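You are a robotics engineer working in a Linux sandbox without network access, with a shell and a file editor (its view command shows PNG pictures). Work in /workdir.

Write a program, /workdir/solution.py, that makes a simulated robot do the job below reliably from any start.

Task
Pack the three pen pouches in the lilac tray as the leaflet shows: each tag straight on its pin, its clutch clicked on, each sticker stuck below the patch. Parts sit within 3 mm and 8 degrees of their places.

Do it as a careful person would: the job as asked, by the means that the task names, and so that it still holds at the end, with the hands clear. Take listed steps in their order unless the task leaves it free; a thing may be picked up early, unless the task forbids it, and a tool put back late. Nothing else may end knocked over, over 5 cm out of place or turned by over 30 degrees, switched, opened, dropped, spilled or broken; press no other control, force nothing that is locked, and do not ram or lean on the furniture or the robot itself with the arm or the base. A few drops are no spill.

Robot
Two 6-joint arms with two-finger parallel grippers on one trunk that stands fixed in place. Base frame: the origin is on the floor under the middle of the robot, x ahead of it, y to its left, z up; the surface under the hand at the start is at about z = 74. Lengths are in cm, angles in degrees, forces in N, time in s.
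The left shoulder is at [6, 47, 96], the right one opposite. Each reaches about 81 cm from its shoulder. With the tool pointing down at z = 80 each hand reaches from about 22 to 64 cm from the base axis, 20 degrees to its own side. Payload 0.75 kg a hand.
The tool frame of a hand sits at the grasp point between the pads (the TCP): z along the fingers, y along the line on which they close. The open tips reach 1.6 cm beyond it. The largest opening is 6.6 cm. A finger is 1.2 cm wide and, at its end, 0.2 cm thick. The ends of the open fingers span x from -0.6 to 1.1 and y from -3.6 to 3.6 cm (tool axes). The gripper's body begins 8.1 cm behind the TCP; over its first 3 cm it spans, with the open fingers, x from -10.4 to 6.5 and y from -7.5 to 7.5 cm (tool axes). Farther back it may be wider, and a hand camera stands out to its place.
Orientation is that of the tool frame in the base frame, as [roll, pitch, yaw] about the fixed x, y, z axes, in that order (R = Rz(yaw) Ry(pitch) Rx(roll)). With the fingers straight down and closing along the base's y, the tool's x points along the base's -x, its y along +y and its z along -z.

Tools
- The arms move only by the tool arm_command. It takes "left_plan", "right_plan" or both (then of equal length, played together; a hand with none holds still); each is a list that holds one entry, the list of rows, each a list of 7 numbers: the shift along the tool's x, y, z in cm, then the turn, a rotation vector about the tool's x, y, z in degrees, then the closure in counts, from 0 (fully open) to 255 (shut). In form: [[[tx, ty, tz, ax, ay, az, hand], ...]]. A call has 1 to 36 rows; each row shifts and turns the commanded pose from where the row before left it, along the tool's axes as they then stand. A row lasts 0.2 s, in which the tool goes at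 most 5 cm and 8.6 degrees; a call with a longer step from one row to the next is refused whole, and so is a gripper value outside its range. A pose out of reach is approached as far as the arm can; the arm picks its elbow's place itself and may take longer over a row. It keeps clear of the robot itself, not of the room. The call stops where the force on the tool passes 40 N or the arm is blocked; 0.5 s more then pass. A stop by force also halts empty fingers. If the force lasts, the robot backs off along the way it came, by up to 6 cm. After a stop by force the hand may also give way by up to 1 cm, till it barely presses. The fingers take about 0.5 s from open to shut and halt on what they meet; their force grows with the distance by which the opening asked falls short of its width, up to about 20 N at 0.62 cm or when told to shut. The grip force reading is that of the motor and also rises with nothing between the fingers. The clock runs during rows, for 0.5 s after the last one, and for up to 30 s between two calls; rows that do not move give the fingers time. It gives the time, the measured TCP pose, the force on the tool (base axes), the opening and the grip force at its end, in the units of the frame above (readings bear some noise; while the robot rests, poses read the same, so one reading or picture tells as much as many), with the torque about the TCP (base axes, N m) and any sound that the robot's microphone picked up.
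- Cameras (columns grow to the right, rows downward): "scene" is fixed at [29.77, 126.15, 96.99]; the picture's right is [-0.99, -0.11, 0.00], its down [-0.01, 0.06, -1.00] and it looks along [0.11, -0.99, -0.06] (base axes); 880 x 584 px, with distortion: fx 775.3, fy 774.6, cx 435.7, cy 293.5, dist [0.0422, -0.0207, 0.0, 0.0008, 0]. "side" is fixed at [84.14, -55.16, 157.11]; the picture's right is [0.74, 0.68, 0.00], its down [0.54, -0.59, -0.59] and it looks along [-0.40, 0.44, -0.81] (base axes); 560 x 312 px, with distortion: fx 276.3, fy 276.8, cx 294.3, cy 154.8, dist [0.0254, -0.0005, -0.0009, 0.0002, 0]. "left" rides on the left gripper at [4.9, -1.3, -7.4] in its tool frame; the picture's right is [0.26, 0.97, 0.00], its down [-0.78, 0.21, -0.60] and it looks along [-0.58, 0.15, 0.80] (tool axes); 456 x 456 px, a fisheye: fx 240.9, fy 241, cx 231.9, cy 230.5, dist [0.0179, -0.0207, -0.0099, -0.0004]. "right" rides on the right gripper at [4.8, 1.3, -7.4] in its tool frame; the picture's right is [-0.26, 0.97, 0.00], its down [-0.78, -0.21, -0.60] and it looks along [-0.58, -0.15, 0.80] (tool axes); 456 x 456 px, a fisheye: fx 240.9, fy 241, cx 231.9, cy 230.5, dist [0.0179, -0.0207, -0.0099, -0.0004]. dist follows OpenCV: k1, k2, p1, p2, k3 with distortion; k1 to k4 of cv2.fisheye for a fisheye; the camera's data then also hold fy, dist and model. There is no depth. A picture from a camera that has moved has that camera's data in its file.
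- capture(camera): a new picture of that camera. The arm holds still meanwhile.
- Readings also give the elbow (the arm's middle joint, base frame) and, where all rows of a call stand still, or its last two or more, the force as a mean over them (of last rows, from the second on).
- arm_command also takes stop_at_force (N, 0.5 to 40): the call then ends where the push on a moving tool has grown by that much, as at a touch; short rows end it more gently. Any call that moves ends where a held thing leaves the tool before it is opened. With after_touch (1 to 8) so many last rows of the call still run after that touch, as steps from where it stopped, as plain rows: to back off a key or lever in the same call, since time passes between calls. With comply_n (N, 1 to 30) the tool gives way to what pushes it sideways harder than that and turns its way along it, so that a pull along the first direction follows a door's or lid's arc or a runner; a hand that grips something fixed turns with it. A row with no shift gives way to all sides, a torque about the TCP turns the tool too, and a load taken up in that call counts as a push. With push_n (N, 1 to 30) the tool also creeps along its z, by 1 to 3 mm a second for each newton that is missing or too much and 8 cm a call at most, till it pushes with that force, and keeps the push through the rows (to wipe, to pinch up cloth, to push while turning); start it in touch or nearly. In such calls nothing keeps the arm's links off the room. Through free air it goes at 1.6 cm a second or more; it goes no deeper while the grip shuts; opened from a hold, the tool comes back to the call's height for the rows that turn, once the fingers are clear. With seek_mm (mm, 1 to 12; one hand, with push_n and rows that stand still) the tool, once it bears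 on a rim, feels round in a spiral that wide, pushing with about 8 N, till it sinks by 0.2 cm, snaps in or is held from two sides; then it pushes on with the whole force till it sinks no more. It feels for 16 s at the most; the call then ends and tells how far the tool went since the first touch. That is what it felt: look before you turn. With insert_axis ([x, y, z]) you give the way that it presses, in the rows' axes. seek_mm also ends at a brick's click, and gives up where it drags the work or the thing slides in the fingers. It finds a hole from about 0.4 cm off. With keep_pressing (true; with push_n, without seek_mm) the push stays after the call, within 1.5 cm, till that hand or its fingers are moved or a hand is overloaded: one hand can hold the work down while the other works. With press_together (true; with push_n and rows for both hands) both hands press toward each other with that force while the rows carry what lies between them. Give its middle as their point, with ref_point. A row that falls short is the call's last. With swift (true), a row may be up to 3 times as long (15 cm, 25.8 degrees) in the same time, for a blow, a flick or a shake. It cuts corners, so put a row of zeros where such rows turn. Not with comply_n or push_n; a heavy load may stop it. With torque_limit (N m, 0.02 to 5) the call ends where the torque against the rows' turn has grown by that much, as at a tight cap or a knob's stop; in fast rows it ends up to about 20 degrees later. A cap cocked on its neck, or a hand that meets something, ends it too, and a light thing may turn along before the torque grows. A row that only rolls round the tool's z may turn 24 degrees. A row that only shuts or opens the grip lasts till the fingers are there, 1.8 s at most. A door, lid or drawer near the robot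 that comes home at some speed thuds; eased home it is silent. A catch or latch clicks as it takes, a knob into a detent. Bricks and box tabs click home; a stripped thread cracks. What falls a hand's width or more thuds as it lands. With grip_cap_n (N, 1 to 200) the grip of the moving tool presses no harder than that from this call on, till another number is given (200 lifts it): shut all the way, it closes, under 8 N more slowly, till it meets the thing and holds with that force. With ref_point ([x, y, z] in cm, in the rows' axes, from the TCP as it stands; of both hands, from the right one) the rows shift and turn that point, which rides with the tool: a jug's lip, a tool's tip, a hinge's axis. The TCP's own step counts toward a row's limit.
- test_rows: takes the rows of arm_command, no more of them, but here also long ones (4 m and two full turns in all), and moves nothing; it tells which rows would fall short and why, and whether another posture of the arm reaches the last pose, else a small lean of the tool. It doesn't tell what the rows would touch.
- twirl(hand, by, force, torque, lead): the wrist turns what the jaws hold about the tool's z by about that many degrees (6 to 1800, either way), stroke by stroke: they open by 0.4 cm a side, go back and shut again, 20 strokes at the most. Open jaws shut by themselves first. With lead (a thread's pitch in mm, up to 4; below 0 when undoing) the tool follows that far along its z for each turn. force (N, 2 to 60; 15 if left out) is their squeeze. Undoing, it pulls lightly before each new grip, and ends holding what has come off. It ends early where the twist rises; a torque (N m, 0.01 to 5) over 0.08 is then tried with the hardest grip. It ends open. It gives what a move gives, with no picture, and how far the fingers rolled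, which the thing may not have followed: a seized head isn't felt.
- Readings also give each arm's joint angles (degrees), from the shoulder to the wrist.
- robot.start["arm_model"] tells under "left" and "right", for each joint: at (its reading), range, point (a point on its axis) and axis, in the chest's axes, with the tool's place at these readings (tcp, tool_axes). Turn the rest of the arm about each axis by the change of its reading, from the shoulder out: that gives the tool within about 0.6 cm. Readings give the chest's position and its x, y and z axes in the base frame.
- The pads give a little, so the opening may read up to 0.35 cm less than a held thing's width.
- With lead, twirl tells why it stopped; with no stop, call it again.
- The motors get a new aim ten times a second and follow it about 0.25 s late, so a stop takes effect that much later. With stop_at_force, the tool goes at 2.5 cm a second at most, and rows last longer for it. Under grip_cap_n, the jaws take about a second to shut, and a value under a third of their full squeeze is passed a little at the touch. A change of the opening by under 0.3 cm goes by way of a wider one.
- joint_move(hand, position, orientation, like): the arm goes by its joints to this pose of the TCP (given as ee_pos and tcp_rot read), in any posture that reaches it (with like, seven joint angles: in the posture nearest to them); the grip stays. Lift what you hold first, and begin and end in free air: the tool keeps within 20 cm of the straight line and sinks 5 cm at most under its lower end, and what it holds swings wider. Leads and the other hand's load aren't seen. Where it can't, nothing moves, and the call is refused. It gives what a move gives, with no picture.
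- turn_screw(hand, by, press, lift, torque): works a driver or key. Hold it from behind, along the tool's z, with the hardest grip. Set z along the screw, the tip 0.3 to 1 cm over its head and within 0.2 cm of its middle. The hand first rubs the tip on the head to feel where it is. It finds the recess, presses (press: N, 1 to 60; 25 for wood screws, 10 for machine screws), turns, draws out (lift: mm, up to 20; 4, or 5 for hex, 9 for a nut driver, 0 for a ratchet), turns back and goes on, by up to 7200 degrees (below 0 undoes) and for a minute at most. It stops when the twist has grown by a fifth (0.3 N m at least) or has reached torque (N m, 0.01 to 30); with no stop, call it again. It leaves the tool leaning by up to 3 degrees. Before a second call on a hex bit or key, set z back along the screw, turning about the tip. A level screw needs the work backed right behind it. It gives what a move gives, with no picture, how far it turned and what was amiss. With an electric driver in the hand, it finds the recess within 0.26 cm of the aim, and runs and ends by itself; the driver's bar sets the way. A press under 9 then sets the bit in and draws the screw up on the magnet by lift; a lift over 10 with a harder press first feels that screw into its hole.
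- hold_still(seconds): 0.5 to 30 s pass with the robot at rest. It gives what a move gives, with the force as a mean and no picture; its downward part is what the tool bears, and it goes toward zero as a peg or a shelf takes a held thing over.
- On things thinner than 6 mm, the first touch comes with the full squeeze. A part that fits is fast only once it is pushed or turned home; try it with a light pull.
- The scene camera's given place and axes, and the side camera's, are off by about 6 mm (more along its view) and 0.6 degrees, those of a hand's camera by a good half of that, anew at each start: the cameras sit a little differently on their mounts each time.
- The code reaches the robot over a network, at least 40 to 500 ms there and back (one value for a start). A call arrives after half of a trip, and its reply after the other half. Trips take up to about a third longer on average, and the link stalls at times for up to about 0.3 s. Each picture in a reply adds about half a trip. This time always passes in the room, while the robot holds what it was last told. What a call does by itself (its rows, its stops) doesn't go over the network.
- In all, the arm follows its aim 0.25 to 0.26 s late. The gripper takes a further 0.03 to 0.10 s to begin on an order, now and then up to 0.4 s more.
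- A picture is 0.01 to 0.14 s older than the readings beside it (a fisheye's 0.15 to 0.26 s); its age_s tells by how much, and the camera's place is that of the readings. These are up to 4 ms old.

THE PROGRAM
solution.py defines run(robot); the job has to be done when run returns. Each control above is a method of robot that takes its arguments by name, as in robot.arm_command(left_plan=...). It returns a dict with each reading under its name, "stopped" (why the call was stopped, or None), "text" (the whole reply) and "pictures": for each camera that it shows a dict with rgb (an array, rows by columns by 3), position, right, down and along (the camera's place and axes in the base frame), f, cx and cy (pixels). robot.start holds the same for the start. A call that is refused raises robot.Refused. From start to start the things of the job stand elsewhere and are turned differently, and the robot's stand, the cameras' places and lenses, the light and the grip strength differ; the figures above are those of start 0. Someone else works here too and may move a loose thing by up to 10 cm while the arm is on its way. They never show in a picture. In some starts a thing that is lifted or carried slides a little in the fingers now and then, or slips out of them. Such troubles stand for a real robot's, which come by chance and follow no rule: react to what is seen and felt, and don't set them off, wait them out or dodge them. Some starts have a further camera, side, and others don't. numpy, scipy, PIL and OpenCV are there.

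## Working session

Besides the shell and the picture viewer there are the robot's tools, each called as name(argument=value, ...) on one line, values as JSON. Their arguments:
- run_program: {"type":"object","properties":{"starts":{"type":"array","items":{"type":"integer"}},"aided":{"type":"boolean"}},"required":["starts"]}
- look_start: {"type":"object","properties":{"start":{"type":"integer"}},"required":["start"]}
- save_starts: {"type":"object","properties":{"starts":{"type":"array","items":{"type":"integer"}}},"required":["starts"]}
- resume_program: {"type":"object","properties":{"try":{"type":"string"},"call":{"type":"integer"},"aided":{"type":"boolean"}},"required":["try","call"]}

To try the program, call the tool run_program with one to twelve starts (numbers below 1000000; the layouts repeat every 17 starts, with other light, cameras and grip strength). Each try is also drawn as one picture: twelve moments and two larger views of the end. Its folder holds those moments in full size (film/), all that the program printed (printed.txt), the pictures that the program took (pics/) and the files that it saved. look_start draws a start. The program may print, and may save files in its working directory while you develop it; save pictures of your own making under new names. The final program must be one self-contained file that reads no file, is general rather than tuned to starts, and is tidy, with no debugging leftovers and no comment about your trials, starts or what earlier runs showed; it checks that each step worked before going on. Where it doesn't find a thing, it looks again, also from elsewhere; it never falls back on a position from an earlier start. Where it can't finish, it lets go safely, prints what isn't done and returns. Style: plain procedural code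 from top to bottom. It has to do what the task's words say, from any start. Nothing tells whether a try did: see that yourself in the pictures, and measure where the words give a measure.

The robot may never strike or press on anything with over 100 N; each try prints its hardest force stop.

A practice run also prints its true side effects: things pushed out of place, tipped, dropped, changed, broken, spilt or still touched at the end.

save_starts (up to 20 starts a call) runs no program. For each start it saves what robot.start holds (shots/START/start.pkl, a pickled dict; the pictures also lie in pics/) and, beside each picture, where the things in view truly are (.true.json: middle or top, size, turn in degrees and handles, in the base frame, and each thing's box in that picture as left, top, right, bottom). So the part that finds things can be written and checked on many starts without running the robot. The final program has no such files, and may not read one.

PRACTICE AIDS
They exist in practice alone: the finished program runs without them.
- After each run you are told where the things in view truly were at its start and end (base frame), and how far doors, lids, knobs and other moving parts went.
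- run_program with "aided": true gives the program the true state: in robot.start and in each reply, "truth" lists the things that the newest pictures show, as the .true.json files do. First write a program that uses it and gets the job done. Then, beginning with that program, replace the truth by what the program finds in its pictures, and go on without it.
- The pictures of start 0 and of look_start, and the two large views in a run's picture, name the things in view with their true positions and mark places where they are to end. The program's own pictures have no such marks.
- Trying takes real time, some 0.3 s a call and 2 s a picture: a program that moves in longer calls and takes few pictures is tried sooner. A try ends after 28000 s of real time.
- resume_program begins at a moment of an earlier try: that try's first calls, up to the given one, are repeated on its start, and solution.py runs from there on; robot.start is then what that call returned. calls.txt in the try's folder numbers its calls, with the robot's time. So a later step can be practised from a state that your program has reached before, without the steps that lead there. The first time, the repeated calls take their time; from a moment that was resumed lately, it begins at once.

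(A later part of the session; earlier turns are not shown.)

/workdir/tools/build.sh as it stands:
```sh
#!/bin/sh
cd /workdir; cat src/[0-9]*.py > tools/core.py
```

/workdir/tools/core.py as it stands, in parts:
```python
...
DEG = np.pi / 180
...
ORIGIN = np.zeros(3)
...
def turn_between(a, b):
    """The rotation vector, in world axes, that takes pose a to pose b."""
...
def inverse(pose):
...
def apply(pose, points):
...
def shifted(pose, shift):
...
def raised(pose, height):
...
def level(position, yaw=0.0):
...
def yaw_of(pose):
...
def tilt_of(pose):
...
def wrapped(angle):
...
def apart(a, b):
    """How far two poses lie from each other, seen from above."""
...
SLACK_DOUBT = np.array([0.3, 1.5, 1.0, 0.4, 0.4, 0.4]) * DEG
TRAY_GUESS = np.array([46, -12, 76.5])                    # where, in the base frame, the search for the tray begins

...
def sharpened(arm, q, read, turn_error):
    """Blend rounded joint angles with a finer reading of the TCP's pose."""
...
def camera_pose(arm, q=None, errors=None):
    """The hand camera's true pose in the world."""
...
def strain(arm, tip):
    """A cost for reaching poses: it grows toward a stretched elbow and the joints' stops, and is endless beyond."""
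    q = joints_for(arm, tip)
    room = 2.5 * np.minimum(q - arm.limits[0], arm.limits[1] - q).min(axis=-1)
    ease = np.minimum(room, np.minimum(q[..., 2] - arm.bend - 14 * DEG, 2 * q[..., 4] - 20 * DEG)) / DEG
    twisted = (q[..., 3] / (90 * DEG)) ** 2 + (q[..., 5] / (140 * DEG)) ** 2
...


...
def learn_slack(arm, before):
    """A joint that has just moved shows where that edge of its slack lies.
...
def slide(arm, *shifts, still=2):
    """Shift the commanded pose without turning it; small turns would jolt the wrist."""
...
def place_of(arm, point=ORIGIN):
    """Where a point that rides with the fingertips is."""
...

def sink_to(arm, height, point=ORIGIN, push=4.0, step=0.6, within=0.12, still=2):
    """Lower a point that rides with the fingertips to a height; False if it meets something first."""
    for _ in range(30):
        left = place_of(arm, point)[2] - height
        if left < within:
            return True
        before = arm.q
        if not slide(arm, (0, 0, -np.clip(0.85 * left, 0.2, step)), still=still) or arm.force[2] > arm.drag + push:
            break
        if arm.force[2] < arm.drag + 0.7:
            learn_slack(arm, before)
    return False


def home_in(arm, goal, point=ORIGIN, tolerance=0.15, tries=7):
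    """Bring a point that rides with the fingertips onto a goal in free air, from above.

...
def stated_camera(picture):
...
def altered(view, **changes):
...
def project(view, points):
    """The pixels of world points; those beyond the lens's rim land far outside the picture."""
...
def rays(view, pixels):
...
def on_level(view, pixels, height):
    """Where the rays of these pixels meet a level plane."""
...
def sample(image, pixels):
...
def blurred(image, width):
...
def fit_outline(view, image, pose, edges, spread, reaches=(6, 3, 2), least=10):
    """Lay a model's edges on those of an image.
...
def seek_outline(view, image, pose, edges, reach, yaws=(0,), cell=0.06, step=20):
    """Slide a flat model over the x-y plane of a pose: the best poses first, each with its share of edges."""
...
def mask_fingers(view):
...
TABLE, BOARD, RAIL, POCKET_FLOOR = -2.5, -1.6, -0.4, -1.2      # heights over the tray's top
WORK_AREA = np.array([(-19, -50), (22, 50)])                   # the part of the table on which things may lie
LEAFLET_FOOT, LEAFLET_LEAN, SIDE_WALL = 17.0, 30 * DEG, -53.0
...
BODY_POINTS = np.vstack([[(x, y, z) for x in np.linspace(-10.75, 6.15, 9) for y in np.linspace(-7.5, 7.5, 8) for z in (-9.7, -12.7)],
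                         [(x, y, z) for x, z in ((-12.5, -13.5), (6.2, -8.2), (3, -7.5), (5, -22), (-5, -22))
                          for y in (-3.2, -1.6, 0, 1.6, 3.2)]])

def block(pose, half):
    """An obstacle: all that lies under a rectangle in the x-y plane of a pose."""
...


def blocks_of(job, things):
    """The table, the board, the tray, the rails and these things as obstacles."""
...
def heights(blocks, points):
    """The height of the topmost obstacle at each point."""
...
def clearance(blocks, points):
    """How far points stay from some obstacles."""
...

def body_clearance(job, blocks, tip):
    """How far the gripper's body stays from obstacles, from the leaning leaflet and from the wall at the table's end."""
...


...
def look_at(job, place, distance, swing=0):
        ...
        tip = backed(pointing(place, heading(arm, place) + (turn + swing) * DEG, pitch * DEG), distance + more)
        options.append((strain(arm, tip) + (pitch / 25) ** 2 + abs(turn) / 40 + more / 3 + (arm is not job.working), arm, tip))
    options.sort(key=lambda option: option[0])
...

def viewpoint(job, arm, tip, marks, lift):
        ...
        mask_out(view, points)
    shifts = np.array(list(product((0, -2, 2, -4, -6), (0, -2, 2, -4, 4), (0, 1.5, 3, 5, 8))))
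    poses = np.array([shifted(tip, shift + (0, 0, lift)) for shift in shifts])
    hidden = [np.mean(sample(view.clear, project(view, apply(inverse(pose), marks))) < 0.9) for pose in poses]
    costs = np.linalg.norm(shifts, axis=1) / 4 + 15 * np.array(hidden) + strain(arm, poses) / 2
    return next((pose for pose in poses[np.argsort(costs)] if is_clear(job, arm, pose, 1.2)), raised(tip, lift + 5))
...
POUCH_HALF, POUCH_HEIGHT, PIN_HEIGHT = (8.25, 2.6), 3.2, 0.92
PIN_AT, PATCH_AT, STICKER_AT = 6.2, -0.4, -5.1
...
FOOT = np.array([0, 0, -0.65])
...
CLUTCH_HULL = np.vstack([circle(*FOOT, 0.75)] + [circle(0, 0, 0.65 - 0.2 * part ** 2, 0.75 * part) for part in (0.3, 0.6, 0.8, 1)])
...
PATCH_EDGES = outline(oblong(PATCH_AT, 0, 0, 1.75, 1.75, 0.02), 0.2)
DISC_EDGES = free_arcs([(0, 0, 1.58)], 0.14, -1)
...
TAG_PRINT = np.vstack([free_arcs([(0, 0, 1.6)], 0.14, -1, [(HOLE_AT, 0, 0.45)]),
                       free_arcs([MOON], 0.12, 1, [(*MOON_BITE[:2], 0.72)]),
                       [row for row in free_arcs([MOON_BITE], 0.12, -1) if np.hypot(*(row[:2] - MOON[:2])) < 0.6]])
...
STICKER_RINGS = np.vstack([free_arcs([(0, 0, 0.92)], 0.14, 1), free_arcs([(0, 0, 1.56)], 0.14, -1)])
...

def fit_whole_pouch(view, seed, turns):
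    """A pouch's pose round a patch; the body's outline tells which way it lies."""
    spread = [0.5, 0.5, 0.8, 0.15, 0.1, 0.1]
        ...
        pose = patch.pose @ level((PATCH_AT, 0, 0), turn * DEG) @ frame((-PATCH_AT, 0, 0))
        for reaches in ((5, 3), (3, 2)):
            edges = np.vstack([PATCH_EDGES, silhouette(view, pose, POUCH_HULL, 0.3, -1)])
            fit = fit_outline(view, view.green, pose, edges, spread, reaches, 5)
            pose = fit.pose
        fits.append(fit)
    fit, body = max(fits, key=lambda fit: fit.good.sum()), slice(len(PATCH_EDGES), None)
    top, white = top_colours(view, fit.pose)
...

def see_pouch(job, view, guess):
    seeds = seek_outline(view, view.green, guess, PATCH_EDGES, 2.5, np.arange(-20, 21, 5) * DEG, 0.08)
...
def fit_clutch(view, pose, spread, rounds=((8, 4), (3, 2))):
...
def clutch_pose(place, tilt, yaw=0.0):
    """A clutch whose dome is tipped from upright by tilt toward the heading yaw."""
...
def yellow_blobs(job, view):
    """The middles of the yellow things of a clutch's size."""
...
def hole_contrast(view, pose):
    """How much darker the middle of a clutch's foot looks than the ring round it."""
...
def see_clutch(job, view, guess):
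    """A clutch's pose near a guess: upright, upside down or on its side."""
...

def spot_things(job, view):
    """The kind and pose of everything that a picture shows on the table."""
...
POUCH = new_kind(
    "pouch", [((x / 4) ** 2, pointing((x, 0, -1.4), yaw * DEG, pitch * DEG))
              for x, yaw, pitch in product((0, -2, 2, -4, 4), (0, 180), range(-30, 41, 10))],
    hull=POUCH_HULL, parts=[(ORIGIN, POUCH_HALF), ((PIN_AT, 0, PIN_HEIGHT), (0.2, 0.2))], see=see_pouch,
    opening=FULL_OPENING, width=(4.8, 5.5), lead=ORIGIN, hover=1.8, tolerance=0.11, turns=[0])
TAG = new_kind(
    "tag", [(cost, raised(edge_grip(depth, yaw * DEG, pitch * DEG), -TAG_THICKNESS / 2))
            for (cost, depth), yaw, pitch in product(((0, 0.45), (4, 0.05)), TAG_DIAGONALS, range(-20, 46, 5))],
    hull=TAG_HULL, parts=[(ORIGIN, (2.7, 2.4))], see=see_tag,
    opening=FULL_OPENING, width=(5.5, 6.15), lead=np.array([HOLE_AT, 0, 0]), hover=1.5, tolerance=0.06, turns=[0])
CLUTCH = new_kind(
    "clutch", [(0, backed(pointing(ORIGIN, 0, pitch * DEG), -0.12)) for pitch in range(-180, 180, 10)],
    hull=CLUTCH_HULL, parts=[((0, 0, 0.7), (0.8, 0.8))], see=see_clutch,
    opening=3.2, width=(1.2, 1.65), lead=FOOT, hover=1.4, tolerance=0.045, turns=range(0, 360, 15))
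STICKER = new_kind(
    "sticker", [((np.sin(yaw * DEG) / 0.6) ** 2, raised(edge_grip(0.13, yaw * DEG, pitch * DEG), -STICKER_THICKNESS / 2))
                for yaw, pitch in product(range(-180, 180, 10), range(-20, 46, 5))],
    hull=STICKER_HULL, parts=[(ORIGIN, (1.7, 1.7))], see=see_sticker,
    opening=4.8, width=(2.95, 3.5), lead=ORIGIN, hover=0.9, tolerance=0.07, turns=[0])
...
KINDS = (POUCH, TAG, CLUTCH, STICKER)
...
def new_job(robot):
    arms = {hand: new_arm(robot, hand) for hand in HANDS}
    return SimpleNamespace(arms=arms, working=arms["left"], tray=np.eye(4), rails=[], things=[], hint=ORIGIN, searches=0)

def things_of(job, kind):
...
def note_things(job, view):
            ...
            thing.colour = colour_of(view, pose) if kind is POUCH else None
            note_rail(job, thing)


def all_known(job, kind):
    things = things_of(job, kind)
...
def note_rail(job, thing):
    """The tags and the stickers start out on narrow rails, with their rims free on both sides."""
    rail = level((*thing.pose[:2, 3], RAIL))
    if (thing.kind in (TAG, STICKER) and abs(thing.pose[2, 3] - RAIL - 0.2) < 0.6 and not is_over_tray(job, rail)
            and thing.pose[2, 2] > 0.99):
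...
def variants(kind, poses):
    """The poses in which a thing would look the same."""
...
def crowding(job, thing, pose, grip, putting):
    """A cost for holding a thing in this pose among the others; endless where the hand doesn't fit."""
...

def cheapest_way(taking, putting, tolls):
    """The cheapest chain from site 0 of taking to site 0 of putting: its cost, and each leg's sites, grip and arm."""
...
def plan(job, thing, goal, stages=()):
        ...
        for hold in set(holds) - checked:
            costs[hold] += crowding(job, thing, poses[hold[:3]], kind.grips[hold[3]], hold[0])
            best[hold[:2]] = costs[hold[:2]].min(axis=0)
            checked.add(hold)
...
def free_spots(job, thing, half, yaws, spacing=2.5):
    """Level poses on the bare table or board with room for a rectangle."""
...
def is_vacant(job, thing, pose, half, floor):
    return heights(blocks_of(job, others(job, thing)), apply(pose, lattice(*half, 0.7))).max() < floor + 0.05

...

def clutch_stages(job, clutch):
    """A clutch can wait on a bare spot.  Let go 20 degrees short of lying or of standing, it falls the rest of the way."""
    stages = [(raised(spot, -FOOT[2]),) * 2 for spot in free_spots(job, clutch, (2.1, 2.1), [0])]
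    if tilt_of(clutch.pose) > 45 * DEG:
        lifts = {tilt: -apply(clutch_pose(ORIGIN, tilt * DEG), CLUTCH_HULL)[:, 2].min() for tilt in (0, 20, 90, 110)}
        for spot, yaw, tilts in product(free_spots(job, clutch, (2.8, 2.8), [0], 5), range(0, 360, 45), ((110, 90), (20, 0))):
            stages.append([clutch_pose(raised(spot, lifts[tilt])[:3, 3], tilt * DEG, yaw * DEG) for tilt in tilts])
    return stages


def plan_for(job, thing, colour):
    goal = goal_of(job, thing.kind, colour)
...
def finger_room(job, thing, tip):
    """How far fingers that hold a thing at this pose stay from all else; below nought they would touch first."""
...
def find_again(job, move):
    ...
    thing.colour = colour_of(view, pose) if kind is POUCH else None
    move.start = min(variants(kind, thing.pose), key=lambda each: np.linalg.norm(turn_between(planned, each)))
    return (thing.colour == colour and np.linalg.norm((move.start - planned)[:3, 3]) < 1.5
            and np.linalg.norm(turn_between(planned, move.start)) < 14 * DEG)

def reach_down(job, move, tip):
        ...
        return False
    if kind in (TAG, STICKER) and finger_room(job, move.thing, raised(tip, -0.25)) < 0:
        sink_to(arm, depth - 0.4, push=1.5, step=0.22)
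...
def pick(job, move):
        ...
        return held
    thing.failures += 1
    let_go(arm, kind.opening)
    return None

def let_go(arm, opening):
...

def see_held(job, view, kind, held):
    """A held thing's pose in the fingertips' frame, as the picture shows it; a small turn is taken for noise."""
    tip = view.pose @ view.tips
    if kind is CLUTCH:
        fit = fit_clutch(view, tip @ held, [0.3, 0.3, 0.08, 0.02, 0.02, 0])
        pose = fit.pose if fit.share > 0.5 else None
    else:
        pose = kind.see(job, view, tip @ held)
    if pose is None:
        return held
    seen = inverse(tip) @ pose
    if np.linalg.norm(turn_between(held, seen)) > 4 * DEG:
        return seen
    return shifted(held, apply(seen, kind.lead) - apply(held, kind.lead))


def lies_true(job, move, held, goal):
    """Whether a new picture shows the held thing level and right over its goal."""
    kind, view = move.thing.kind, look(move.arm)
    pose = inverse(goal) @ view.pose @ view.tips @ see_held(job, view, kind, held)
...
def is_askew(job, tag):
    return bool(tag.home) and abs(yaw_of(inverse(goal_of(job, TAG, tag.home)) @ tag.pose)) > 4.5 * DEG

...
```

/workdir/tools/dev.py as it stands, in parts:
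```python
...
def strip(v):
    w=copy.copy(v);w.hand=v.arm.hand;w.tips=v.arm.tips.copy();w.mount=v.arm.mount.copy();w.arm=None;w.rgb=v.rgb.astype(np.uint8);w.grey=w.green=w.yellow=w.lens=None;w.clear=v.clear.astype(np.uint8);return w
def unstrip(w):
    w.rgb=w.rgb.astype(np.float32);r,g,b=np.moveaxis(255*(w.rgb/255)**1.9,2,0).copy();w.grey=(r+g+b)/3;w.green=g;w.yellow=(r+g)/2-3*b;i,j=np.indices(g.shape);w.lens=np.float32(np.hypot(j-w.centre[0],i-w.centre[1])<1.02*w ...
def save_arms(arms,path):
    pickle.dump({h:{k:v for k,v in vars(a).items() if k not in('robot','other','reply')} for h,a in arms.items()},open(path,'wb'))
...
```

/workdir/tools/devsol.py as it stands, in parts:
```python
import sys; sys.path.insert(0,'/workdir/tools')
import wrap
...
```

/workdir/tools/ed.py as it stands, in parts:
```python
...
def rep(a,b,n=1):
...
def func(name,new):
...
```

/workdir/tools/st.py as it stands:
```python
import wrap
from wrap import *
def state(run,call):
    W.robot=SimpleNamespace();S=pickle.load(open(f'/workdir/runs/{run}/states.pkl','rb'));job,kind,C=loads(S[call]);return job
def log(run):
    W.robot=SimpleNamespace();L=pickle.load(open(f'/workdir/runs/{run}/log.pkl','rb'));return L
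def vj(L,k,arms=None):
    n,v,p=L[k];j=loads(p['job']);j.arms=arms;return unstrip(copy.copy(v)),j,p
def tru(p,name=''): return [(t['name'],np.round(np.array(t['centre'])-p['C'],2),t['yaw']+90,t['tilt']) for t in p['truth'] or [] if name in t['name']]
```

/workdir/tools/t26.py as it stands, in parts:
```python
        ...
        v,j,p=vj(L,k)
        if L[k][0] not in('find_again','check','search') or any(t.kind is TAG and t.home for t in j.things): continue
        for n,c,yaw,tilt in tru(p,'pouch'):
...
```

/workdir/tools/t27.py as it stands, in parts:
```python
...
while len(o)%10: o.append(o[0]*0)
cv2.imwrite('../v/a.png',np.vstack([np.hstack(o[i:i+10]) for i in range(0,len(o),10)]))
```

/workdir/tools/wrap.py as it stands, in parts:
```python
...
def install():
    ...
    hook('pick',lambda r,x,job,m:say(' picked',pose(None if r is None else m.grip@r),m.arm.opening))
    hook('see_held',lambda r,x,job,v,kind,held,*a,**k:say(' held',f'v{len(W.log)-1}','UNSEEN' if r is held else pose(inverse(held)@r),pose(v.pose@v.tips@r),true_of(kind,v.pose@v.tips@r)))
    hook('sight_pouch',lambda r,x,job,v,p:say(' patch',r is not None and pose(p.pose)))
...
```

```bash
cd /workdir && cat > /tmp/e3.py <<'E'
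import sys; sys.path.insert(0,'/workdir/tools')
from ed import *
rep('''def fit_whole_pouch(view, seed, turns):
    """A pouch's pose round a patch; the body's outline tells which way it lies."""''','''def headline_contrast(view, pose):
    """How much darker than its surroundings the arched headline looks that a patch bears on the pin's side."""
    across = np.linspace(-1.2, 1.2, 25)
    arches = [np.stack([PATCH_AT + along - 0.1 * across ** 2, across, 0 * across], axis=1) for along in (0.68, 1.0, 1.32)]
    pixels = project(view, apply(pose, arches))
    below, line, above = np.log(sample(view.green, pixels) + 5)
    valid = sample(view.clear, pixels).min(axis=0) > 0.9
    return ((below + above) / 2 - line)[valid].sum() / max(valid.sum(), 1)


def fit_whole_pouch(view, seed, turns):
    """A pouch's pose round a patch; the body's outline and the patch's headline tell which way it lies."""''')
rep('''        for reaches in ((5, 3), (3, 2)):
            edges''','''        headline = headline_contrast(view, pose)
        for reaches in ((5, 3), (3, 2)):
            edges''')
rep('''        fits.append(fit)
    fit, body = max(fits, key=lambda fit: fit.good.sum()), slice(len(PATCH_EDGES), None)''','''        fits.append((fit.good.sum() + 100 * headline, fit))
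    fit, body = max(fits, key=lambda each: each[0])[1], slice(len(PATCH_EDGES), None)''')
func('see_pouch','''
def see_pouch(job, view, guess, turns=(0, 180)):
    seeds = seek_outline(view, view.green, guess, PATCH_EDGES, 2.5, np.arange(-20, 21, 5) * DEG, 0.08)
    return fit_whole_pouch(view, seeds[0][1], turns) if seeds else None
''')
func('see_held','''
def see_held(job, view, kind, held):
    """A held thing's pose in the fingertips' frame, as the picture shows it; a small tilt is taken for noise."""
    tip = view.pose @ view.tips
    if kind is CLUTCH:
        fit = fit_clutch(view, tip @ held, [0.3, 0.3, 0.08, 0.02, 0.02, 0])
        pose = fit.pose if fit.share > 0.5 else None
    else:
        pose = see_pouch(job, view, tip @ held, [0]) if kind is POUCH else kind.see(job, view, tip @ held)
    if pose is None:
        return held
    seen = inverse(tip) @ pose
    change = inverse(held) @ seen
    if tilt_of(change) > (6 if kind is POUCH else 4) * DEG:
        return seen
    if kind is not POUCH or abs(yaw_of(change)) > 3 * DEG:
        held = held @ level(ORIGIN, yaw_of(change))
    return shifted(held, apply(seen, kind.lead) - apply(held, kind.lead))
''')
# plate
rep('''def block(pose, half):''','''# The front and the top of the robot's own plate from a shoulder, and balls (middle and radius) that must stay off it.
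PLATE = np.array([12.0, -12.5])
HAND_BALLS = np.array([(x, side * y, z, radius) for side in (1, -1) for x, y, z, radius in
                       ((0, 3, -3.5, 1), (0, 3, -6.5, 3.8), (0, 3, -12, 5.2), (1, 6, -8, 1), (6, 0, -9, 1.5))])


def block(pose, half):''')
func('body_clearance','''
def from_plate(job, points):
    """How far points lie before and above the front edge of the robot's plate."""
    arm = job.arms["right"]
    return (points - apply(arm.base, arm.shoulder))[..., [0, 2]] - PLATE


def is_behind_plate(job, eyes, place):
    """Whether the robot's plate hides a place from cameras."""
    (back, up), (ahead, down) = from_plate(job, eyes).T, from_plate(job, place)
    return (back < 0.5) & (up * ahead - down * back < 1.5 * (ahead - back))


def body_clearance(job, blocks, tip):
    """How far the gripper's body stays from obstacles, the leaning leaflet, the wall at the table's end and the robot's plate."""
    points = apply(tip, BODY_POINTS)
    x, y, z = points.T
    wall = min(SIDE_WALL, apply(job.arms["right"].base, job.arms["right"].shoulder)[1] - 15)
    plate = np.linalg.norm(np.maximum(from_plate(job, apply(tip, HAND_BALLS[:, :3])), 0), axis=1) - HAND_BALLS[:, 3] - 0.5
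    return min(clearance(blocks, points), (LEAFLET_FOOT + (z - TABLE) * np.tan(LEAFLET_LEAN) - x).min() + 1,
               (y - wall).min(), plate.min())
''')
rep('''        options.append((strain(arm, tip) + (pitch / 25) ** 2 + abs(turn) / 40 + more / 3 + (arm is not job.working), arm, tip))''',
'''        hidden = is_behind_plate(job, (tip @ inverse(arm.tips))[:3, 3], place)
        options.append((strain(arm, tip) + (pitch / 25) ** 2 + abs(turn) / 40 + more / 3 + (arm is not job.working) + 20 * hidden, arm, tip))''')
rep('''product((0, -2, 2, -4, -6), (0''','''product((0, -2, 2, -4, 4, -6), (0''')
rep('''    costs = np.linalg.norm(shifts, axis=1) / 4 + 15 * np.array(hidden) + strain(arm, poses) / 2''',
'''    hidden += 1.0 * is_behind_plate(job, (poses @ inverse(arm.tips))[:, :3, 3], marks.mean(axis=0))
    costs = np.linalg.norm(shifts, axis=1) / 4 + 15 * hidden + strain(arm, poses) / 2''')
rep('''    hidden = [np.mean(sample(view.clear, project(view, apply(inverse(pose), marks))) < 0.9) for pose in poses]''',
'''    hidden = np.array([np.mean(sample(view.clear, project(view, apply(inverse(pose), marks))) < 0.9) for pose in poses])''')
rep('''    room = 2.5 * np.minimum(q - arm.limits[0], arm.limits[1] - q).min(axis=-1)
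''','''    room = 2.5 * np.minimum(q - arm.limits[0], np.minimum(arm.limits[1], TIGHTEST) - q).min(axis=-1)
''')
rep('''TRAY_GUESS =''','''TIGHTEST = np.array([180, 180, 151, 180, 180, 180]) * DEG   # bent any more, the elbow brings the hand against its own arm
TRAY_GUESS =''')
func('sink_to','''
def sink_to(arm, height, point=ORIGIN, push=4.0, step=0.6, within=0.12, still=2):
    """Lower a point that rides with the fingertips to a height; False if it meets something or stalls first."""
    lefts = [np.inf] * 10
    for _ in range(40):
        lefts.append(place_of(arm, point)[2] - height)
        if lefts[-1] < within:
            return True
        before = arm.q
        if (lefts[-11] - lefts[-1] < 0.25 or not slide(arm, (0, 0, -np.clip(0.85 * lefts[-1], 0.2, step)), still=still)
                or arm.force[2] > arm.drag + push):
            break
        if arm.force[2] < arm.drag + 0.7:
            learn_slack(arm, before)
    return False
''')
rep(".max() < floor + 0.05",".max() < floor + 0.3")
rep('''things=[], hint=ORIGIN, searches=0)''','''things=[], hint=ORIGIN, searches=0,
                           mishaps=[])''')
rep('''def cheapest_way(''','''def misgivings(job, tip):
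    """For each arm, a cost for a pose like those in which it has failed before."""
    return np.array([sum(3.0 for failed, pose in job.mishaps
                         if failed is arm and apart(pose, tip) < 3 and np.linalg.norm(turn_between(pose, tip)) < 14 * DEG)
                     for arm in job.arms.values()])


def cheapest_way(''')
rep('''            costs[hold] += crowding(job, thing, poses[hold[:3]], kind.grips[hold[3]], hold[0])
''','''            pose, grip = poses[hold[:3]], kind.grips[hold[3]]
            costs[hold] += crowding(job, thing, pose, grip, hold[0]) + misgivings(job, pose @ grip)
''')
rep('''    thing.failures += 1
    let_go(arm, kind.opening)''','''    thing.failures += 1
    job.mishaps.append((arm, tip))
    let_go(arm, kind.opening)''')
rep('''        thing.failures += 1
        move = altered(''','''        thing.failures += 1
        job.mishaps.append((arm, move.end @ move.grip))
        move = altered(''')
rep('''    if kind in (TAG, STICKER) and finger_room(job, move.thing, raised(tip, -0.25)) < 0:''','''    if kind in (TAG, STICKER) and finger_room(altered(job, rails=[]), move.thing, raised(tip, -0.3)) < 0:''')
rep('''    move.start = min(variants(kind, thing.pose), key=lambda each: np.linalg.norm(turn_between(planned, each)))
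    return (thing.colour == colour and np.linalg.norm((move.start - planned)[:3, 3]) < 1.5
''','''    note_rail(job, thing)
    move.start = min(variants(kind, thing.pose), key=lambda each: np.linalg.norm(turn_between(planned, each)))
    return (thing.colour == colour and apart(move.start, planned) < 1.5 and abs(move.start - planned)[2, 3] < 0.8
''')
func('clutch_stages','''
def clutch_stages(job, clutch):
    """A clutch can wait on a bare spot.  Let go 20 degrees short of lying or of standing, it falls the rest of the way."""
    stages = [(raised(spot, -FOOT[2]),) * 2 for spot in free_spots(job, clutch, (2.1, 2.1), [0])]
    if tilt_of(clutch.pose) > 45 * DEG:
        lifts = {tilt: -apply(clutch_pose(ORIGIN, tilt * DEG), CLUTCH_HULL)[:, 2].min() for tilt in (0, 20, 90, 110, 180)}
        ways = [((180, 180), 0)] + list(product(((110, 90), (90, 90), (20, 0)), range(0, 360, 45)))
        for spot, (tilts, yaw) in product(free_spots(job, clutch, (2.8, 2.8), [0], 5), ways):
            stages.append([clutch_pose(raised(spot, lifts[tilt])[:3, 3], tilt * DEG, yaw * DEG) for tilt in tilts])
    return stages
''')
func('spot_things','''
def spot_discs(job, view, reach):
    """The tags and stickers that a picture shows on rails, on the board, on the table or on pouches."""
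    eye, pouches, fits = view.pose[:3, 3], things_of(job, POUCH), []
    for height, handicap in ((RAIL + 0.15, 0), (BOARD - 0.3, 0.06), (1.9, 0)):
        for score, seed in seek_outline(view, view.grey, level((*eye[:2], height)), DISC_EDGES, reach, cell=0.12)[:12]:
            if score < 0.4 or height > 0 and not any(apart(pouch.pose, seed) < 10 for pouch in pouches):
                continue
            sticker = fit_outline(view, view.grey, seed, STICKER_RINGS, [0.5, 0.5, 0.3, 0.05, 0.05, 0], (3, 2), 5)
            tags = [fit_outline(view, view.grey, turned, TAG_PRINT, [0.5, 0.5, 0.5, 0.08, 0.08, 0.15], (3, 2), 5)
                    for _, turned in seek_outline(view, view.grey, seed, TAG_PRINT, 0.3, np.arange(0, 360, 10) * DEG)[:1]]
            fits += [(fit.miss + handicap, kind, fit.pose) for kind, fit in ((STICKER, sticker), *product([TAG], tags))
                     if fit.share > 0.88 and fit.seen > 0.7]
    found = []
    for _, kind, pose in sorted(fits, key=lambda fit: fit[0]):
        pixel = project(view, pose[:3, 3])
        if all(np.hypot(*(on_level(view, pixel, other[2, 3]) - other[:3, 3])[:2]) > 1.5 for _, other in found):
            found.append((kind, pose))
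    return found


def spot_things(job, view):
    """The kind and pose of everything that a picture shows on the table."""
    eye = view.pose[:3, 3]
    reach = min(28, 1.5 * eye[2] + 3)
    found = [(CLUTCH, level(place)) for place in yellow_blobs(job, view)] + spot_discs(job, view, reach)
    for score, seed in seek_outline(view, view.green, level((*eye[:2], 1.4)), PATCH_EDGES, reach, np.arange(0, 90, 10) * DEG, 0.14)[:6]:
        if score > 0.4:
            found.append((POUCH, fit_whole_pouch(view, seed, (0, 90, 180, 270))))
    return [(kind, pose) for kind, pose in found if pose is not None and TABLE - 1 < pose[2, 3] < 6
            and (WORK_AREA[0] - 3 < pose[:2, 3]).all() and (pose[:2, 3] < WORK_AREA[1] + 3).all()
            and np.hypot(*(pose[:2, 3] - eye[:2])) < 1.3 * reach]
''')
rep("> 4.5 * DEG","> 5.5 * DEG")
E
python3 /tmp/e3.py && sh tools/build.sh && cd tools && cat > t29.py <<'E'
# discs in search views against the truth
from st import *
import time
for run in sys.argv[1:]:
    L=log(run);t0=time.time();out=[]
    for k in range(len(L)):
        if L[k][0]!='search': continue
        v,j,p=vj(L,k)
        for kind,P in spot_discs(j,v,min(28,1.5*v.pose[2,3]+3)):
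            T=tru(p,kind.name)
            e=min((P[:3,3]-c for _,c,_,_ in T),key=np.linalg.norm) if T else np.full(3,99)
            out.append(f"{kind.name[0]}{k}:{np.hypot(*e[:2]):.1f}/{e[2]:.1f}")
    print(run,round(time.time()-t0),*out)
E
python3 t29.py 044_start36 044_start39 044_start44 044_start46 041_start19 041_start23
python3 - <<'E'
from st import *
L=log('044_start39');v,j,p=vj(L,65);print(tru(p,'clutch'),yellow_blobs(j,v),v.pose[:3,3],[t.pose[:3,3] for t in things_of(j,CLUTCH)])
t=things_of(j,CLUTCH)[0];print(see_clutch(j,v,t.pose))
E
```

```text
044_start36 9 t22:0.1/-0.0 t22:0.2/-0.1 t24:0.1/0.0 t24:0.0/-0.1 s24:0.4/-0.7 t25:0.2/-0.4 t25:0.0/-0.1 s25:0.4/-0.6 t25:0.3/-0.4 s25:0.5/-0.4 s25:0.2/-0.3
044_start39 11 t22:0.1/0.1 t22:0.2/0.2 t23:0.2/0.1 t23:0.0/0.1 t24:0.1/-0.0 t24:0.1/0.1 s24:0.2/-0.1 t25:0.1/-0.1 t25:0.1/0.1 t25:0.3/-0.3 s25:0.4/-0.3 s25:0.6/-0.4 t26:0.1/0.1 s26:0.5/-0.4 s26:0.2/-0.3 t27:0.2/0.1 s61:2.6/-1.6
044_start44 8 t22:0.0/-0.1 t22:0.1/-0.1 t22:0.1/0.1 t23:0.2/0.1 t24:0.0/0.1 s24:0.3/-0.3 s24:0.2/-0.3 t25:0.1/-0.0 t25:0.0/0.1 t25:0.1/-0.1 s25:0.2/-0.2 s25:0.5/-0.3
044_start46 6 t22:0.1/-0.0 t22:0.1/-0.0 t24:0.0/0.1 t24:0.0/0.1 s24:0.1/-0.1 t25:0.0/0.1 t25:0.0/0.1 t25:0.1/-0.1 s25:0.4/-0.4 s25:0.1/-0.1
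041_start19 49 t23:0.2/-0.2 t23:0.2/-0.1 t25:0.0/0.1 t25:0.0/-0.0 s25:0.2/-0.3 t26:0.0/-0.1 t26:0.1/-0.2 t26:0.3/-0.3 s26:0.4/-0.5 s26:0.7/-0.6 s26:0.5/-0.8 t27:0.1/0.1 s27:0.6/-0.6 s27:0.8/-1.3 t28:0.1/0.1 t43:0.1/-0.1 t43:0.1/0.0 t43:0.1/-0.1 t63:0.1/-0.1 t63:0.1/-0.0 t63:0.3/-0.2 t64:0.1/-0.1 t64:0.1/-0.0 t65:0.0/0.0 t65:0.3/-0.2 t65:0.0/0.0 t66:0.1/-0.1 t66:0.4/-0.3 t66:0.4/-0.3 t67:0.1/-0.1 t67:0.3/-0.3 t67:0.0/-0.1 t79:0.4/-0.3 t80:0.4/-0.4 t80:0.4/-0.3 t82:0.1/-0.1 t82:0.2/-0.2 t82:0.3/-0.2 t83:0.0/0.1 t83:0.0/0.1 s84:0.4/-0.3 t84:0.0/-0.1 s84:0.3/-0.3 s85:0.3/-0.4 t108:0.3/-0.3 t108:0.3/-0.2 t109:0.7/-0.3 t111:0.1/-0.1 s111:0.2/-0.2 t111:0.4/-0.3 t111:0.4/-0.3 s111:0.6/-0.4 t112:0.0/0.0 t112:0.1/0.0 t112:0.3/-0.2 t113:0.0/-0.0 t114:0.2/-0.2 s120:0.8/-0.2 s122:0.2/0.2 t122:0.5/-0.3 t123:0.1/0.1 t123:0.1/0.0 t123:0.3/-0.1 s124:3.1/-1.9 t125:0.1/-0.0 s125:1.6/-1.6 t130:0.5/-0.3 s130:0.9/-0.6 t131:0.3/-0.3 t131:0.6/-0.4 s131:0.7/-0.6 t133:0.0/-0.1 t133:0.3/-0.2 s133:0.5/-0.4 t133:0.3/-0.2 t134:0.1/0.0 t134:0.1/0.0 t135:0.1/-0.1 s136:1.2/-1.3
041_start23 9 t23:0.2/-0.2 t23:0.0/-0.0 t23:0.2/-0.2 t25:0.0/0.0 s25:0.2/-0.2 t26:0.1/-0.1 t26:0.0/0.1 t26:0.2/-0.2 s26:0.4/-0.4 s26:0.2/-0.2
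[('pin clutch', array([  7.6, -42.1,  -1.9]), 8.0, 180), ('pin clutch', array([6.2, 7.7, 2.8]), -44.0, 0), ('pin clutch', array([-19.4, -14. ,  -1.8]), 166.0, 180)] [] [  8.34 -51.05   4.57] [array([  7.55, -42.24,  -1.84]), array([6.22, 7.8 , 2.72])]
None
```

```bash
cd /workdir/tools && cat > t30.py <<'E'
# clutch blobs against the truth, in all views
from st import *
o=[];n=0;ph=0
for run in sys.argv[1:]:
    L=log(run)
    for k in range(len(L)):
        if L[k][0] not in('search','find_again'): continue
        v,j,p=vj(L,k);B=yellow_blobs(j,v);T=tru(p,'clutch')
        def crop(c,lab):
            im=cv2.getRectSubPix(v.rgb,(70,70),tuple(map(float,project(v,c))));im=cv2.resize(im,None,fx=2,fy=2)[...,::-1].astype('uint8').copy()
            cv2.putText(im,f'{run[-2:]} {k} {lab}',(2,12),0,.4,(0,0,255));o.append(im)
        for _,c,_,tilt in T:
            d=np.linalg.norm(c-v.pose[:3,3])
            if d<22 and c[2]<0 and sample(v.clear,project(v,apply(level(c),CLUTCH_HULL))).mean()>.9:
                n+=1
                if not any(np.linalg.norm(b-c)<1.5 for b in B): crop(c,f'miss {d:.0f}')
        for b in B:
            if not any(np.linalg.norm(b-c)<3 for _,c,_,_ in T) and (WORK_AREA[0]-3<b[:2]).all() and (b[:2]<WORK_AREA[1]+3).all(): crop(b,'ph %.0f,%.0f'%tuple(b[:2]))
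print(n,len(o));o=o[:40]
while len(o)%10 or not o: o.append(np.zeros((140,140,3),'uint8'))
cv2.imwrite('../v/a.png',np.vstack([np.hstack(o[i:i+10]) for i in range(0,len(o),10)]))
E
python3 t30.py 044_start36 044_start39 044_start44 044_start46 041_start19 041_start23
```

```text
59 19
```

View /workdir/v/a.png

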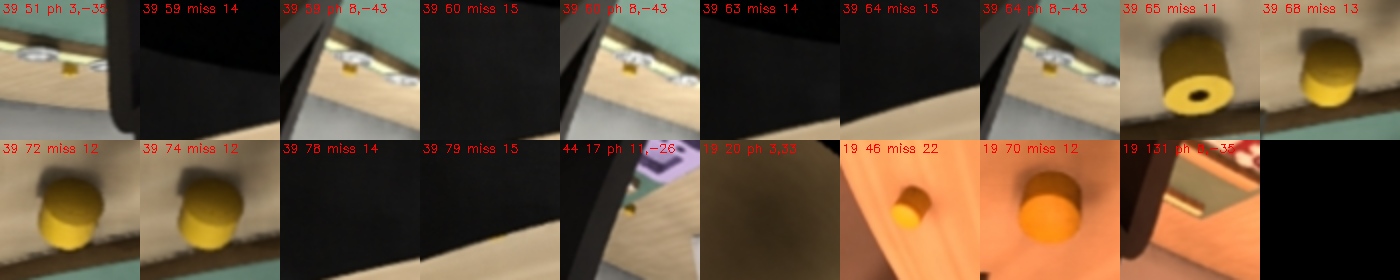

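```bash
cd /workdir && cat > /tmp/e4.py <<'E'
import sys; sys.path.insert(0,'/workdir/tools')
from ed import *
func('yellow_blobs','''
def yellow_contours(view):
    """The outlines of yellow areas, by several standards; the grey of the fingers shows the picture's colour cast."""
    rgb = blurred(view.rgb, 0.8) + 1
    grey = np.median(rgb[view.lens > view.clear], axis=0) + 4
    red, green, blue = np.moveaxis(rgb * grey[1] / grey, 2, 0)
    for limit in (0.42, 0.56, 0.3):
        mask = np.uint8((blue < limit * green) & (green > 0.68 * red) & (green < red) & (green > 35) & (view.lens > 0))
        yield from cv2.findContours(cv2.morphologyEx(mask, cv2.MORPH_CLOSE, np.ones((3, 3))), cv2.RETR_EXTERNAL, cv2.CHAIN_APPROX_NONE)[0]


def yellow_blobs(job, view):
    """The middles of the yellow things of a clutch's size."""
    places, ground = [], blocks_of(job, []) + [block(pouch.pose, POUCH_HALF) for pouch in things_of(job, POUCH)]
    floors = sorted({each.top for each in ground}, reverse=True)
    for contour in yellow_contours(view):
        moments = cv2.moments(cv2.convexHull(contour))
        if moments["m00"] < 15 or cv2.contourArea(contour) < 0.6 * moments["m00"]:
            continue
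        middle = np.array([moments["m10"], moments["m01"]]) / moments["m00"]
        options = np.array([on_level(view, middle, floor + 0.7) for floor in floors])
        place = options[np.argmin(np.abs(heights(ground, options) - floors) > 0.05)]
        width = view.focal[0] * 1.65 / np.linalg.norm(place - view.pose[:3, 3])
        sides = np.array(cv2.minAreaRect(contour)[1]) + 1
        if (0.6 * width < sides.min() and sides.max() < 1.6 * width and sample(view.clear, middle) > 0.9 and rays(view, middle)[2] < -0.35
                and all(np.linalg.norm(place - other) > 1.2 for other in places)):
            places.append(place)
    return places
''')
rep("abs(thing.pose[2, 3] - RAIL - 0.2) < 0.6","abs(thing.pose[2, 3] - RAIL) < 0.7")
E
python3 /tmp/e4.py && sh tools/build.sh && cd tools && python3 t30.py 044_start36 044_start39 044_start44 044_start46 041_start19 041_start23 037_start19
```

```text
89 54
```

View /workdir/v/a.png

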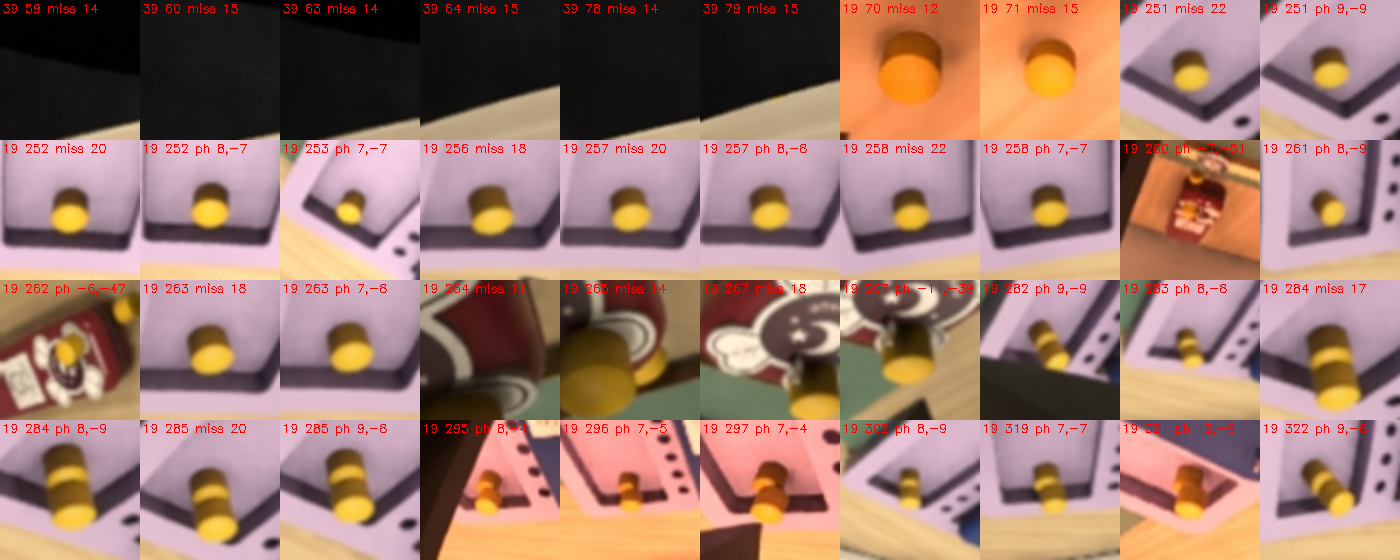

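```bash
cd /workdir/tools && python3 - <<'E'
from st import *
for run,ks in(('041_start19',(46,70,71,72)),('044_start39',(65,53))):
  L=log(run)
  for k in ks:
    v,j,p=vj(L,k);c=min((c for _,c,_,_ in tru(p,'clutch')),key=lambda c:np.linalg.norm(c-v.pose[:3,3]))
    f=v.rgb[v.lens>v.clear];print(k,v.hand,np.median(f,axis=0),np.percentile(f,85,axis=0),'top',sample(v.rgb,project(v,c+(0,0,.6))),'side',sample(v.rgb,project(v,c-(0,0,.2)+.75*(v.pose[:3,3]-c)*(1,1,0)/np.hypot(*(v.pose[:2,3]-c[:2])))),'gr',sample(v.rgb,project(v,c+(2,0,-.6))),v.rgb[v.lens>0].mean(axis=0))
E
cd ..; python3 tools/lg.py 041_start19 46,69,70,71,72,73
```

```text
46 left [49. 27. 17.] [97. 51. 38.] top [254.59 189.78  29.78] side [169.61  82.34   9.09] gr [254.95 158.62  92.9 ] [135.46  85.77  64.94]
70 left [47. 23. 12.] [95. 55. 37.] top [254.32 146.83  28.42] side [137.26  66.62   5.  ] gr [248.85 142.85  83.76] [133.75  79.42  49.3 ]
71 left [53. 27. 15.] [106.  62.  44.] top [254.97 187.91  41.41] side [160.49  78.74   8.33] gr [255.   171.66 102.98] [143.54  89.99  57.74]
72 left [51. 28. 18.] [179. 123.  87.] top [127.81  65.    16.  ] side [184.36  92.14  10.86] gr [44.99 21.16 10.87] [128.23  85.23  62.07]
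65 right [42. 38. 32.] [76. 70. 65.] top [156.92 126.66  44.82] side [65.59 46.5   8.  ] gr [192.12 169.25 137.1 ] [116.27 105.07  87.42]
53 left [33. 30. 27.] [68. 65. 62.] top [65.85 47.28  8.66] side [92.96 69.99 13.85] gr [161.71 143.62 112.71] [97.24 87.58 73.78]
```

View /workdir/v/a.png

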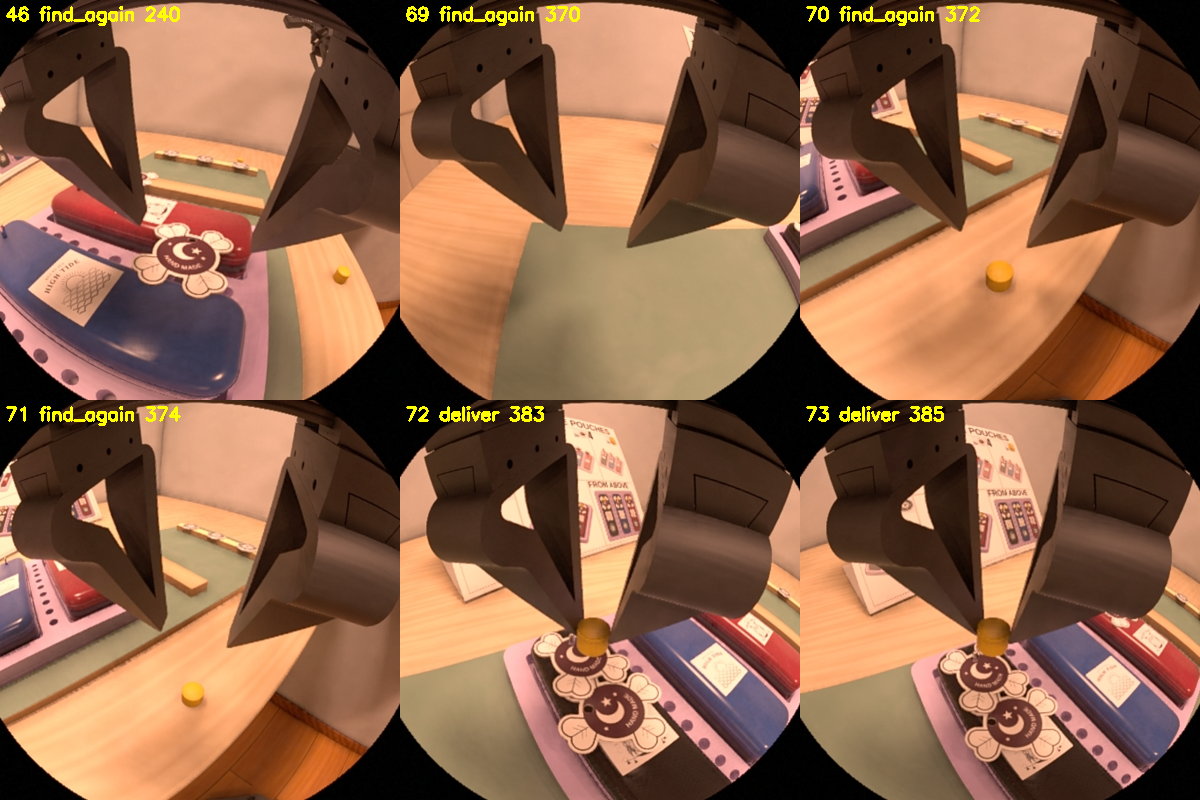

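```bash
cd /workdir && cat > /tmp/e5.py <<'E'
import sys; sys.path.insert(0,'/workdir/tools')
from ed import *
func('view_of','''
def develop(view, rgb):
    """Give a view its colours, freed of their cast by the grey of the fingers, and its images in linear light."""
    cast = (np.median(rgb[view.lens > view.clear], axis=0) + 4) / (1.09, 1, 0.88)
    view.rgb = np.float32(rgb * cast[1] / cast)
    red, green, blue = np.moveaxis(255 * (view.rgb / 255) ** 1.9, 2, 0).copy()
    view.grey, view.green, view.yellow = (red + green + blue) / 3, green, (red + green) / 2 - 3 * blue


def view_of(arm, picture):
    arm.q = sharpened(arm, arm.q, stated_camera(picture) @ inverse(arm.mount), 0.0002)
    view = SimpleNamespace(arm=arm, q=arm.q.copy(), pose=camera_pose(arm), tips=arm.tips, opening=arm.opening,
                           focal=np.array([picture["f"], picture["fy"]]),
                           centre=np.array([picture["cx"], picture["cy"]]), dist=picture["dist"])
    rows, columns = np.indices(picture["rgb"].shape[:2])
    view.clear = np.float32(np.hypot(columns - view.centre[0], rows - view.centre[1]) < 1.02 * view.focal[0])
    view.clear[:3] = view.clear[-3:] = view.clear[:, :3] = view.clear[:, -3:] = 0
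    view.lens = view.clear.copy()
    mask_fingers(view)
    develop(view, np.float32(picture["rgb"]))
    return view
''')
func('yellow_contours','''
def yellow_contours(view):
    """The outlines of yellow areas, by several standards."""
    red, green, blue = np.moveaxis(blurred(view.rgb, 0.8) + 1, 2, 0)
    for limit in (0.38, 0.54, 0.26):
        mask = np.uint8((blue < limit * green) & (green > 0.64 * red) & (green < 1.35 * red) & (green > 35) & (view.lens > 0))
        yield from cv2.findContours(cv2.morphologyEx(mask, cv2.MORPH_CLOSE, np.ones((3, 3))), cv2.RETR_EXTERNAL, cv2.CHAIN_APPROX_NONE)[0]
''')
E
python3 /tmp/e5.py && sh tools/build.sh && python3 - <<'E'
s=open('/workdir/tools/dev.py').read()
s=s.replace("w.rgb=v.rgb.astype(np.uint8);","w.rgb=(v.rgb/np.maximum(1,v.rgb.max(axis=(0,1))/255)).round().astype(np.uint8);")
a=s.index("def unstrip");b=s.index("def save_arms")
s=s[:a]+'''def unstrip(w):
    i,j=np.indices(w.clear.shape);w.lens=np.float32(np.hypot(j-w.centre[0],i-w.centre[1])<1.02*w.focal[0]);w.lens[:3]=w.lens[-3:]=w.lens[:,:3]=w.lens[:,-3:]=0;w.clear=w.clear.astype(np.float32);develop(w,np.float32(w.rgb));return w
'''+s[b:]
open('/workdir/tools/dev.py','w').write(s)
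E
cd tools; sed -i 's/\[...,::-1\].astype/[...,::-1].clip(0,255).astype/' t30.py; python3 t30.py 044_start36 044_start39 044_start44 044_start46 041_start19 041_start23
cat > t31.py <<'E'
# replay find_again / check views: detector against the truth
from st import *
for run in sys.argv[1:]:
    L=log(run);E={}
    for k in range(len(L)):
        if L[k][0] not in('find_again','check'): continue
        v,j,p=vj(L,k);tip=(v.pose@v.tips)[:3,3]
        for kind in KINDS:
            for n,c,yaw,tilt in tru(p,kind.name):
                if kind is POUCH and any(t.kind is TAG and t.home for t in j.things): continue
                if kind is CLUTCH and c[2]>0 or kind is not CLUTCH and tilt>5: continue
                P=level(c+(0,0,{'pouch':1.12,'tag':.05,'sticker':.15,'clutch':0}[kind.name]),yaw*DEG)
                if np.linalg.norm(c-v.pose[:3,3])>20 or sample(v.clear,project(v,apply(P,kind.hull))).mean()<.8: continue
                Q=kind.see(j,v,shifted(P,(.3,-.2,0)))
                if Q is None: E.setdefault(kind.name,[]).append(f'v{k}:none');continue
                e=Q[:3,3]-P[:3,3];a=abs(tilt_of(Q)/DEG-tilt) if kind is CLUTCH else abs(wrapped(yaw_of(Q)-yaw*DEG))/DEG
                E.setdefault(kind.name,[]).append('.' if np.hypot(*e[:2])<.3 and abs(e[2])<.3 and a<(15 if kind is CLUTCH else 4) else f'v{k}:{np.hypot(*e[:2]):.1f}/{e[2]:.1f}/{a:.0f}')
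    print(run,*[k+' '+' '.join(x).replace('. ','.') for k,x in E.items()],sep='\n   ')
E
python3 t31.py 044_start36 044_start39 044_start44 044_start46 041_start19 041_start23
```

```text
59 6
044_start36
   pouch .........v43:none .v45:none .v47:none v50:none
   tag ..v41:none ............
   clutch ........
   sticker .
044_start39
   pouch ......
   tag .......
   clutch ......v59:none v60:none .v63:none v64:none ..............v78:none v79:none
   sticker .v65:0.4/-0.1/3 .
044_start44
   pouch ..
   tag .........
   clutch ..
   sticker ...
044_start46
   pouch .......
   tag .........
   clutch ..v54:0.1/-0.0/85 .........
   sticker ...
041_start19
   pouch ......v42:none v46:none .v56:none
   tag v33:none .................v90:none ....v98:none ..v100:none .v105:none
   sticker .v57:0.4/-0.3/0 v59:0.6/-0.3/0 ........v98:0.3/0.3/3 .v99:0.4/0.3/3 .v100:0.4/0.3/3 .v101:0.4/0.3/3 ..
   clutch ....
041_start23
   pouch ........
   tag ............v71:none .
   sticker ..v48:0.3/-0.3/0 .............
   clutch ...
```

```bash
cd /workdir/tools && cat > t32.py <<'E'
from st import *
o=[]
for run in sys.argv[1:]:
  L=log(run)
  for k in range(len(L)):
    if L[k][0] not in('find_again','search','check'): continue
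    v,j,p=vj(L,k)
    for n,c,yaw,tilt in tru(p,'clutch'):
        d=np.linalg.norm(c-v.pose[:3,3])
        if d>19 or c[2]>0 or sample(v.clear,project(v,apply(level(c),CLUTCH_HULL))).mean()<.9: continue
        B=[b for b in yellow_blobs(j,v) if np.linalg.norm(b-c)<2]
        if not B: continue
        place=B[0];best={}
        for t,y in [(0,0),(180,0)]+[(90,y) for y in range(0,360,30)]:
            m=on_level(v,project(v,place),place[2]+(0.05 if t==90 else -0.05))
            f=fit_clutch(v,clutch_pose(m,t*DEG,y*DEG),[0.01,0.3,0.3,0.25,0.01,0] if t==90 else [0.3,0.3,0.01,0.01,0.01,0])
            s=v.pose[:3,3]-m;fa,h=-f.pose[:3,2]@s/np.linalg.norm(s),hole_contrast(v,f.pose)
            best[t]=min(best.get(t,9),f.miss+(0 if fa<.3 else .5 if h<.25 else -.5))
        tt=round(tilt/90)*90;margin=min(x for t,x in best.items() if t!=tt)-best[tt]
        if margin<.25:
            im=cv2.getRectSubPix(v.rgb,(56,56),tuple(map(float,project(v,c))));im=cv2.resize(im,None,fx=2.5,fy=2.5)[...,::-1].clip(0,255).astype('uint8').copy()
            cv2.putText(im,f'{run[-2:]} {k} t{tt} d{d:.0f}',(2,12),0,.4,(0,0,255));cv2.putText(im,' '.join(f'{x:.2f}' for x in best.values()),(2,134),0,.4,(0,0,255));o.append(im)
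        print(f'{margin:.2f}',end=' ')
o=o[:30]
while len(o)%10 or not o: o.append(np.zeros((140,140,3),'uint8'))
cv2.imwrite('../v/a.png',np.vstack([np.hstack(o[i:i+10]) for i in range(0,len(o),10)]))
E
python3 t32.py 044_start36 044_start39 044_start44 044_start46 041_start19 041_start23
```

```text
0.19 0.03 0.42 0.33 0.37 0.20 0.48 0.70 0.38 0.56 0.74 0.92 0.62 0.50 0.67 0.38 0.53 0.55 0.52 0.27 0.48 0.29 0.69 0.72 0.61 0.61 0.14 0.41 0.07 0.48 0.41 1.01 0.60 0.43 0.51 0.73 0.35 0.51 0.43 0.46 0.30 0.13 0.57 0.57 0.40 
```

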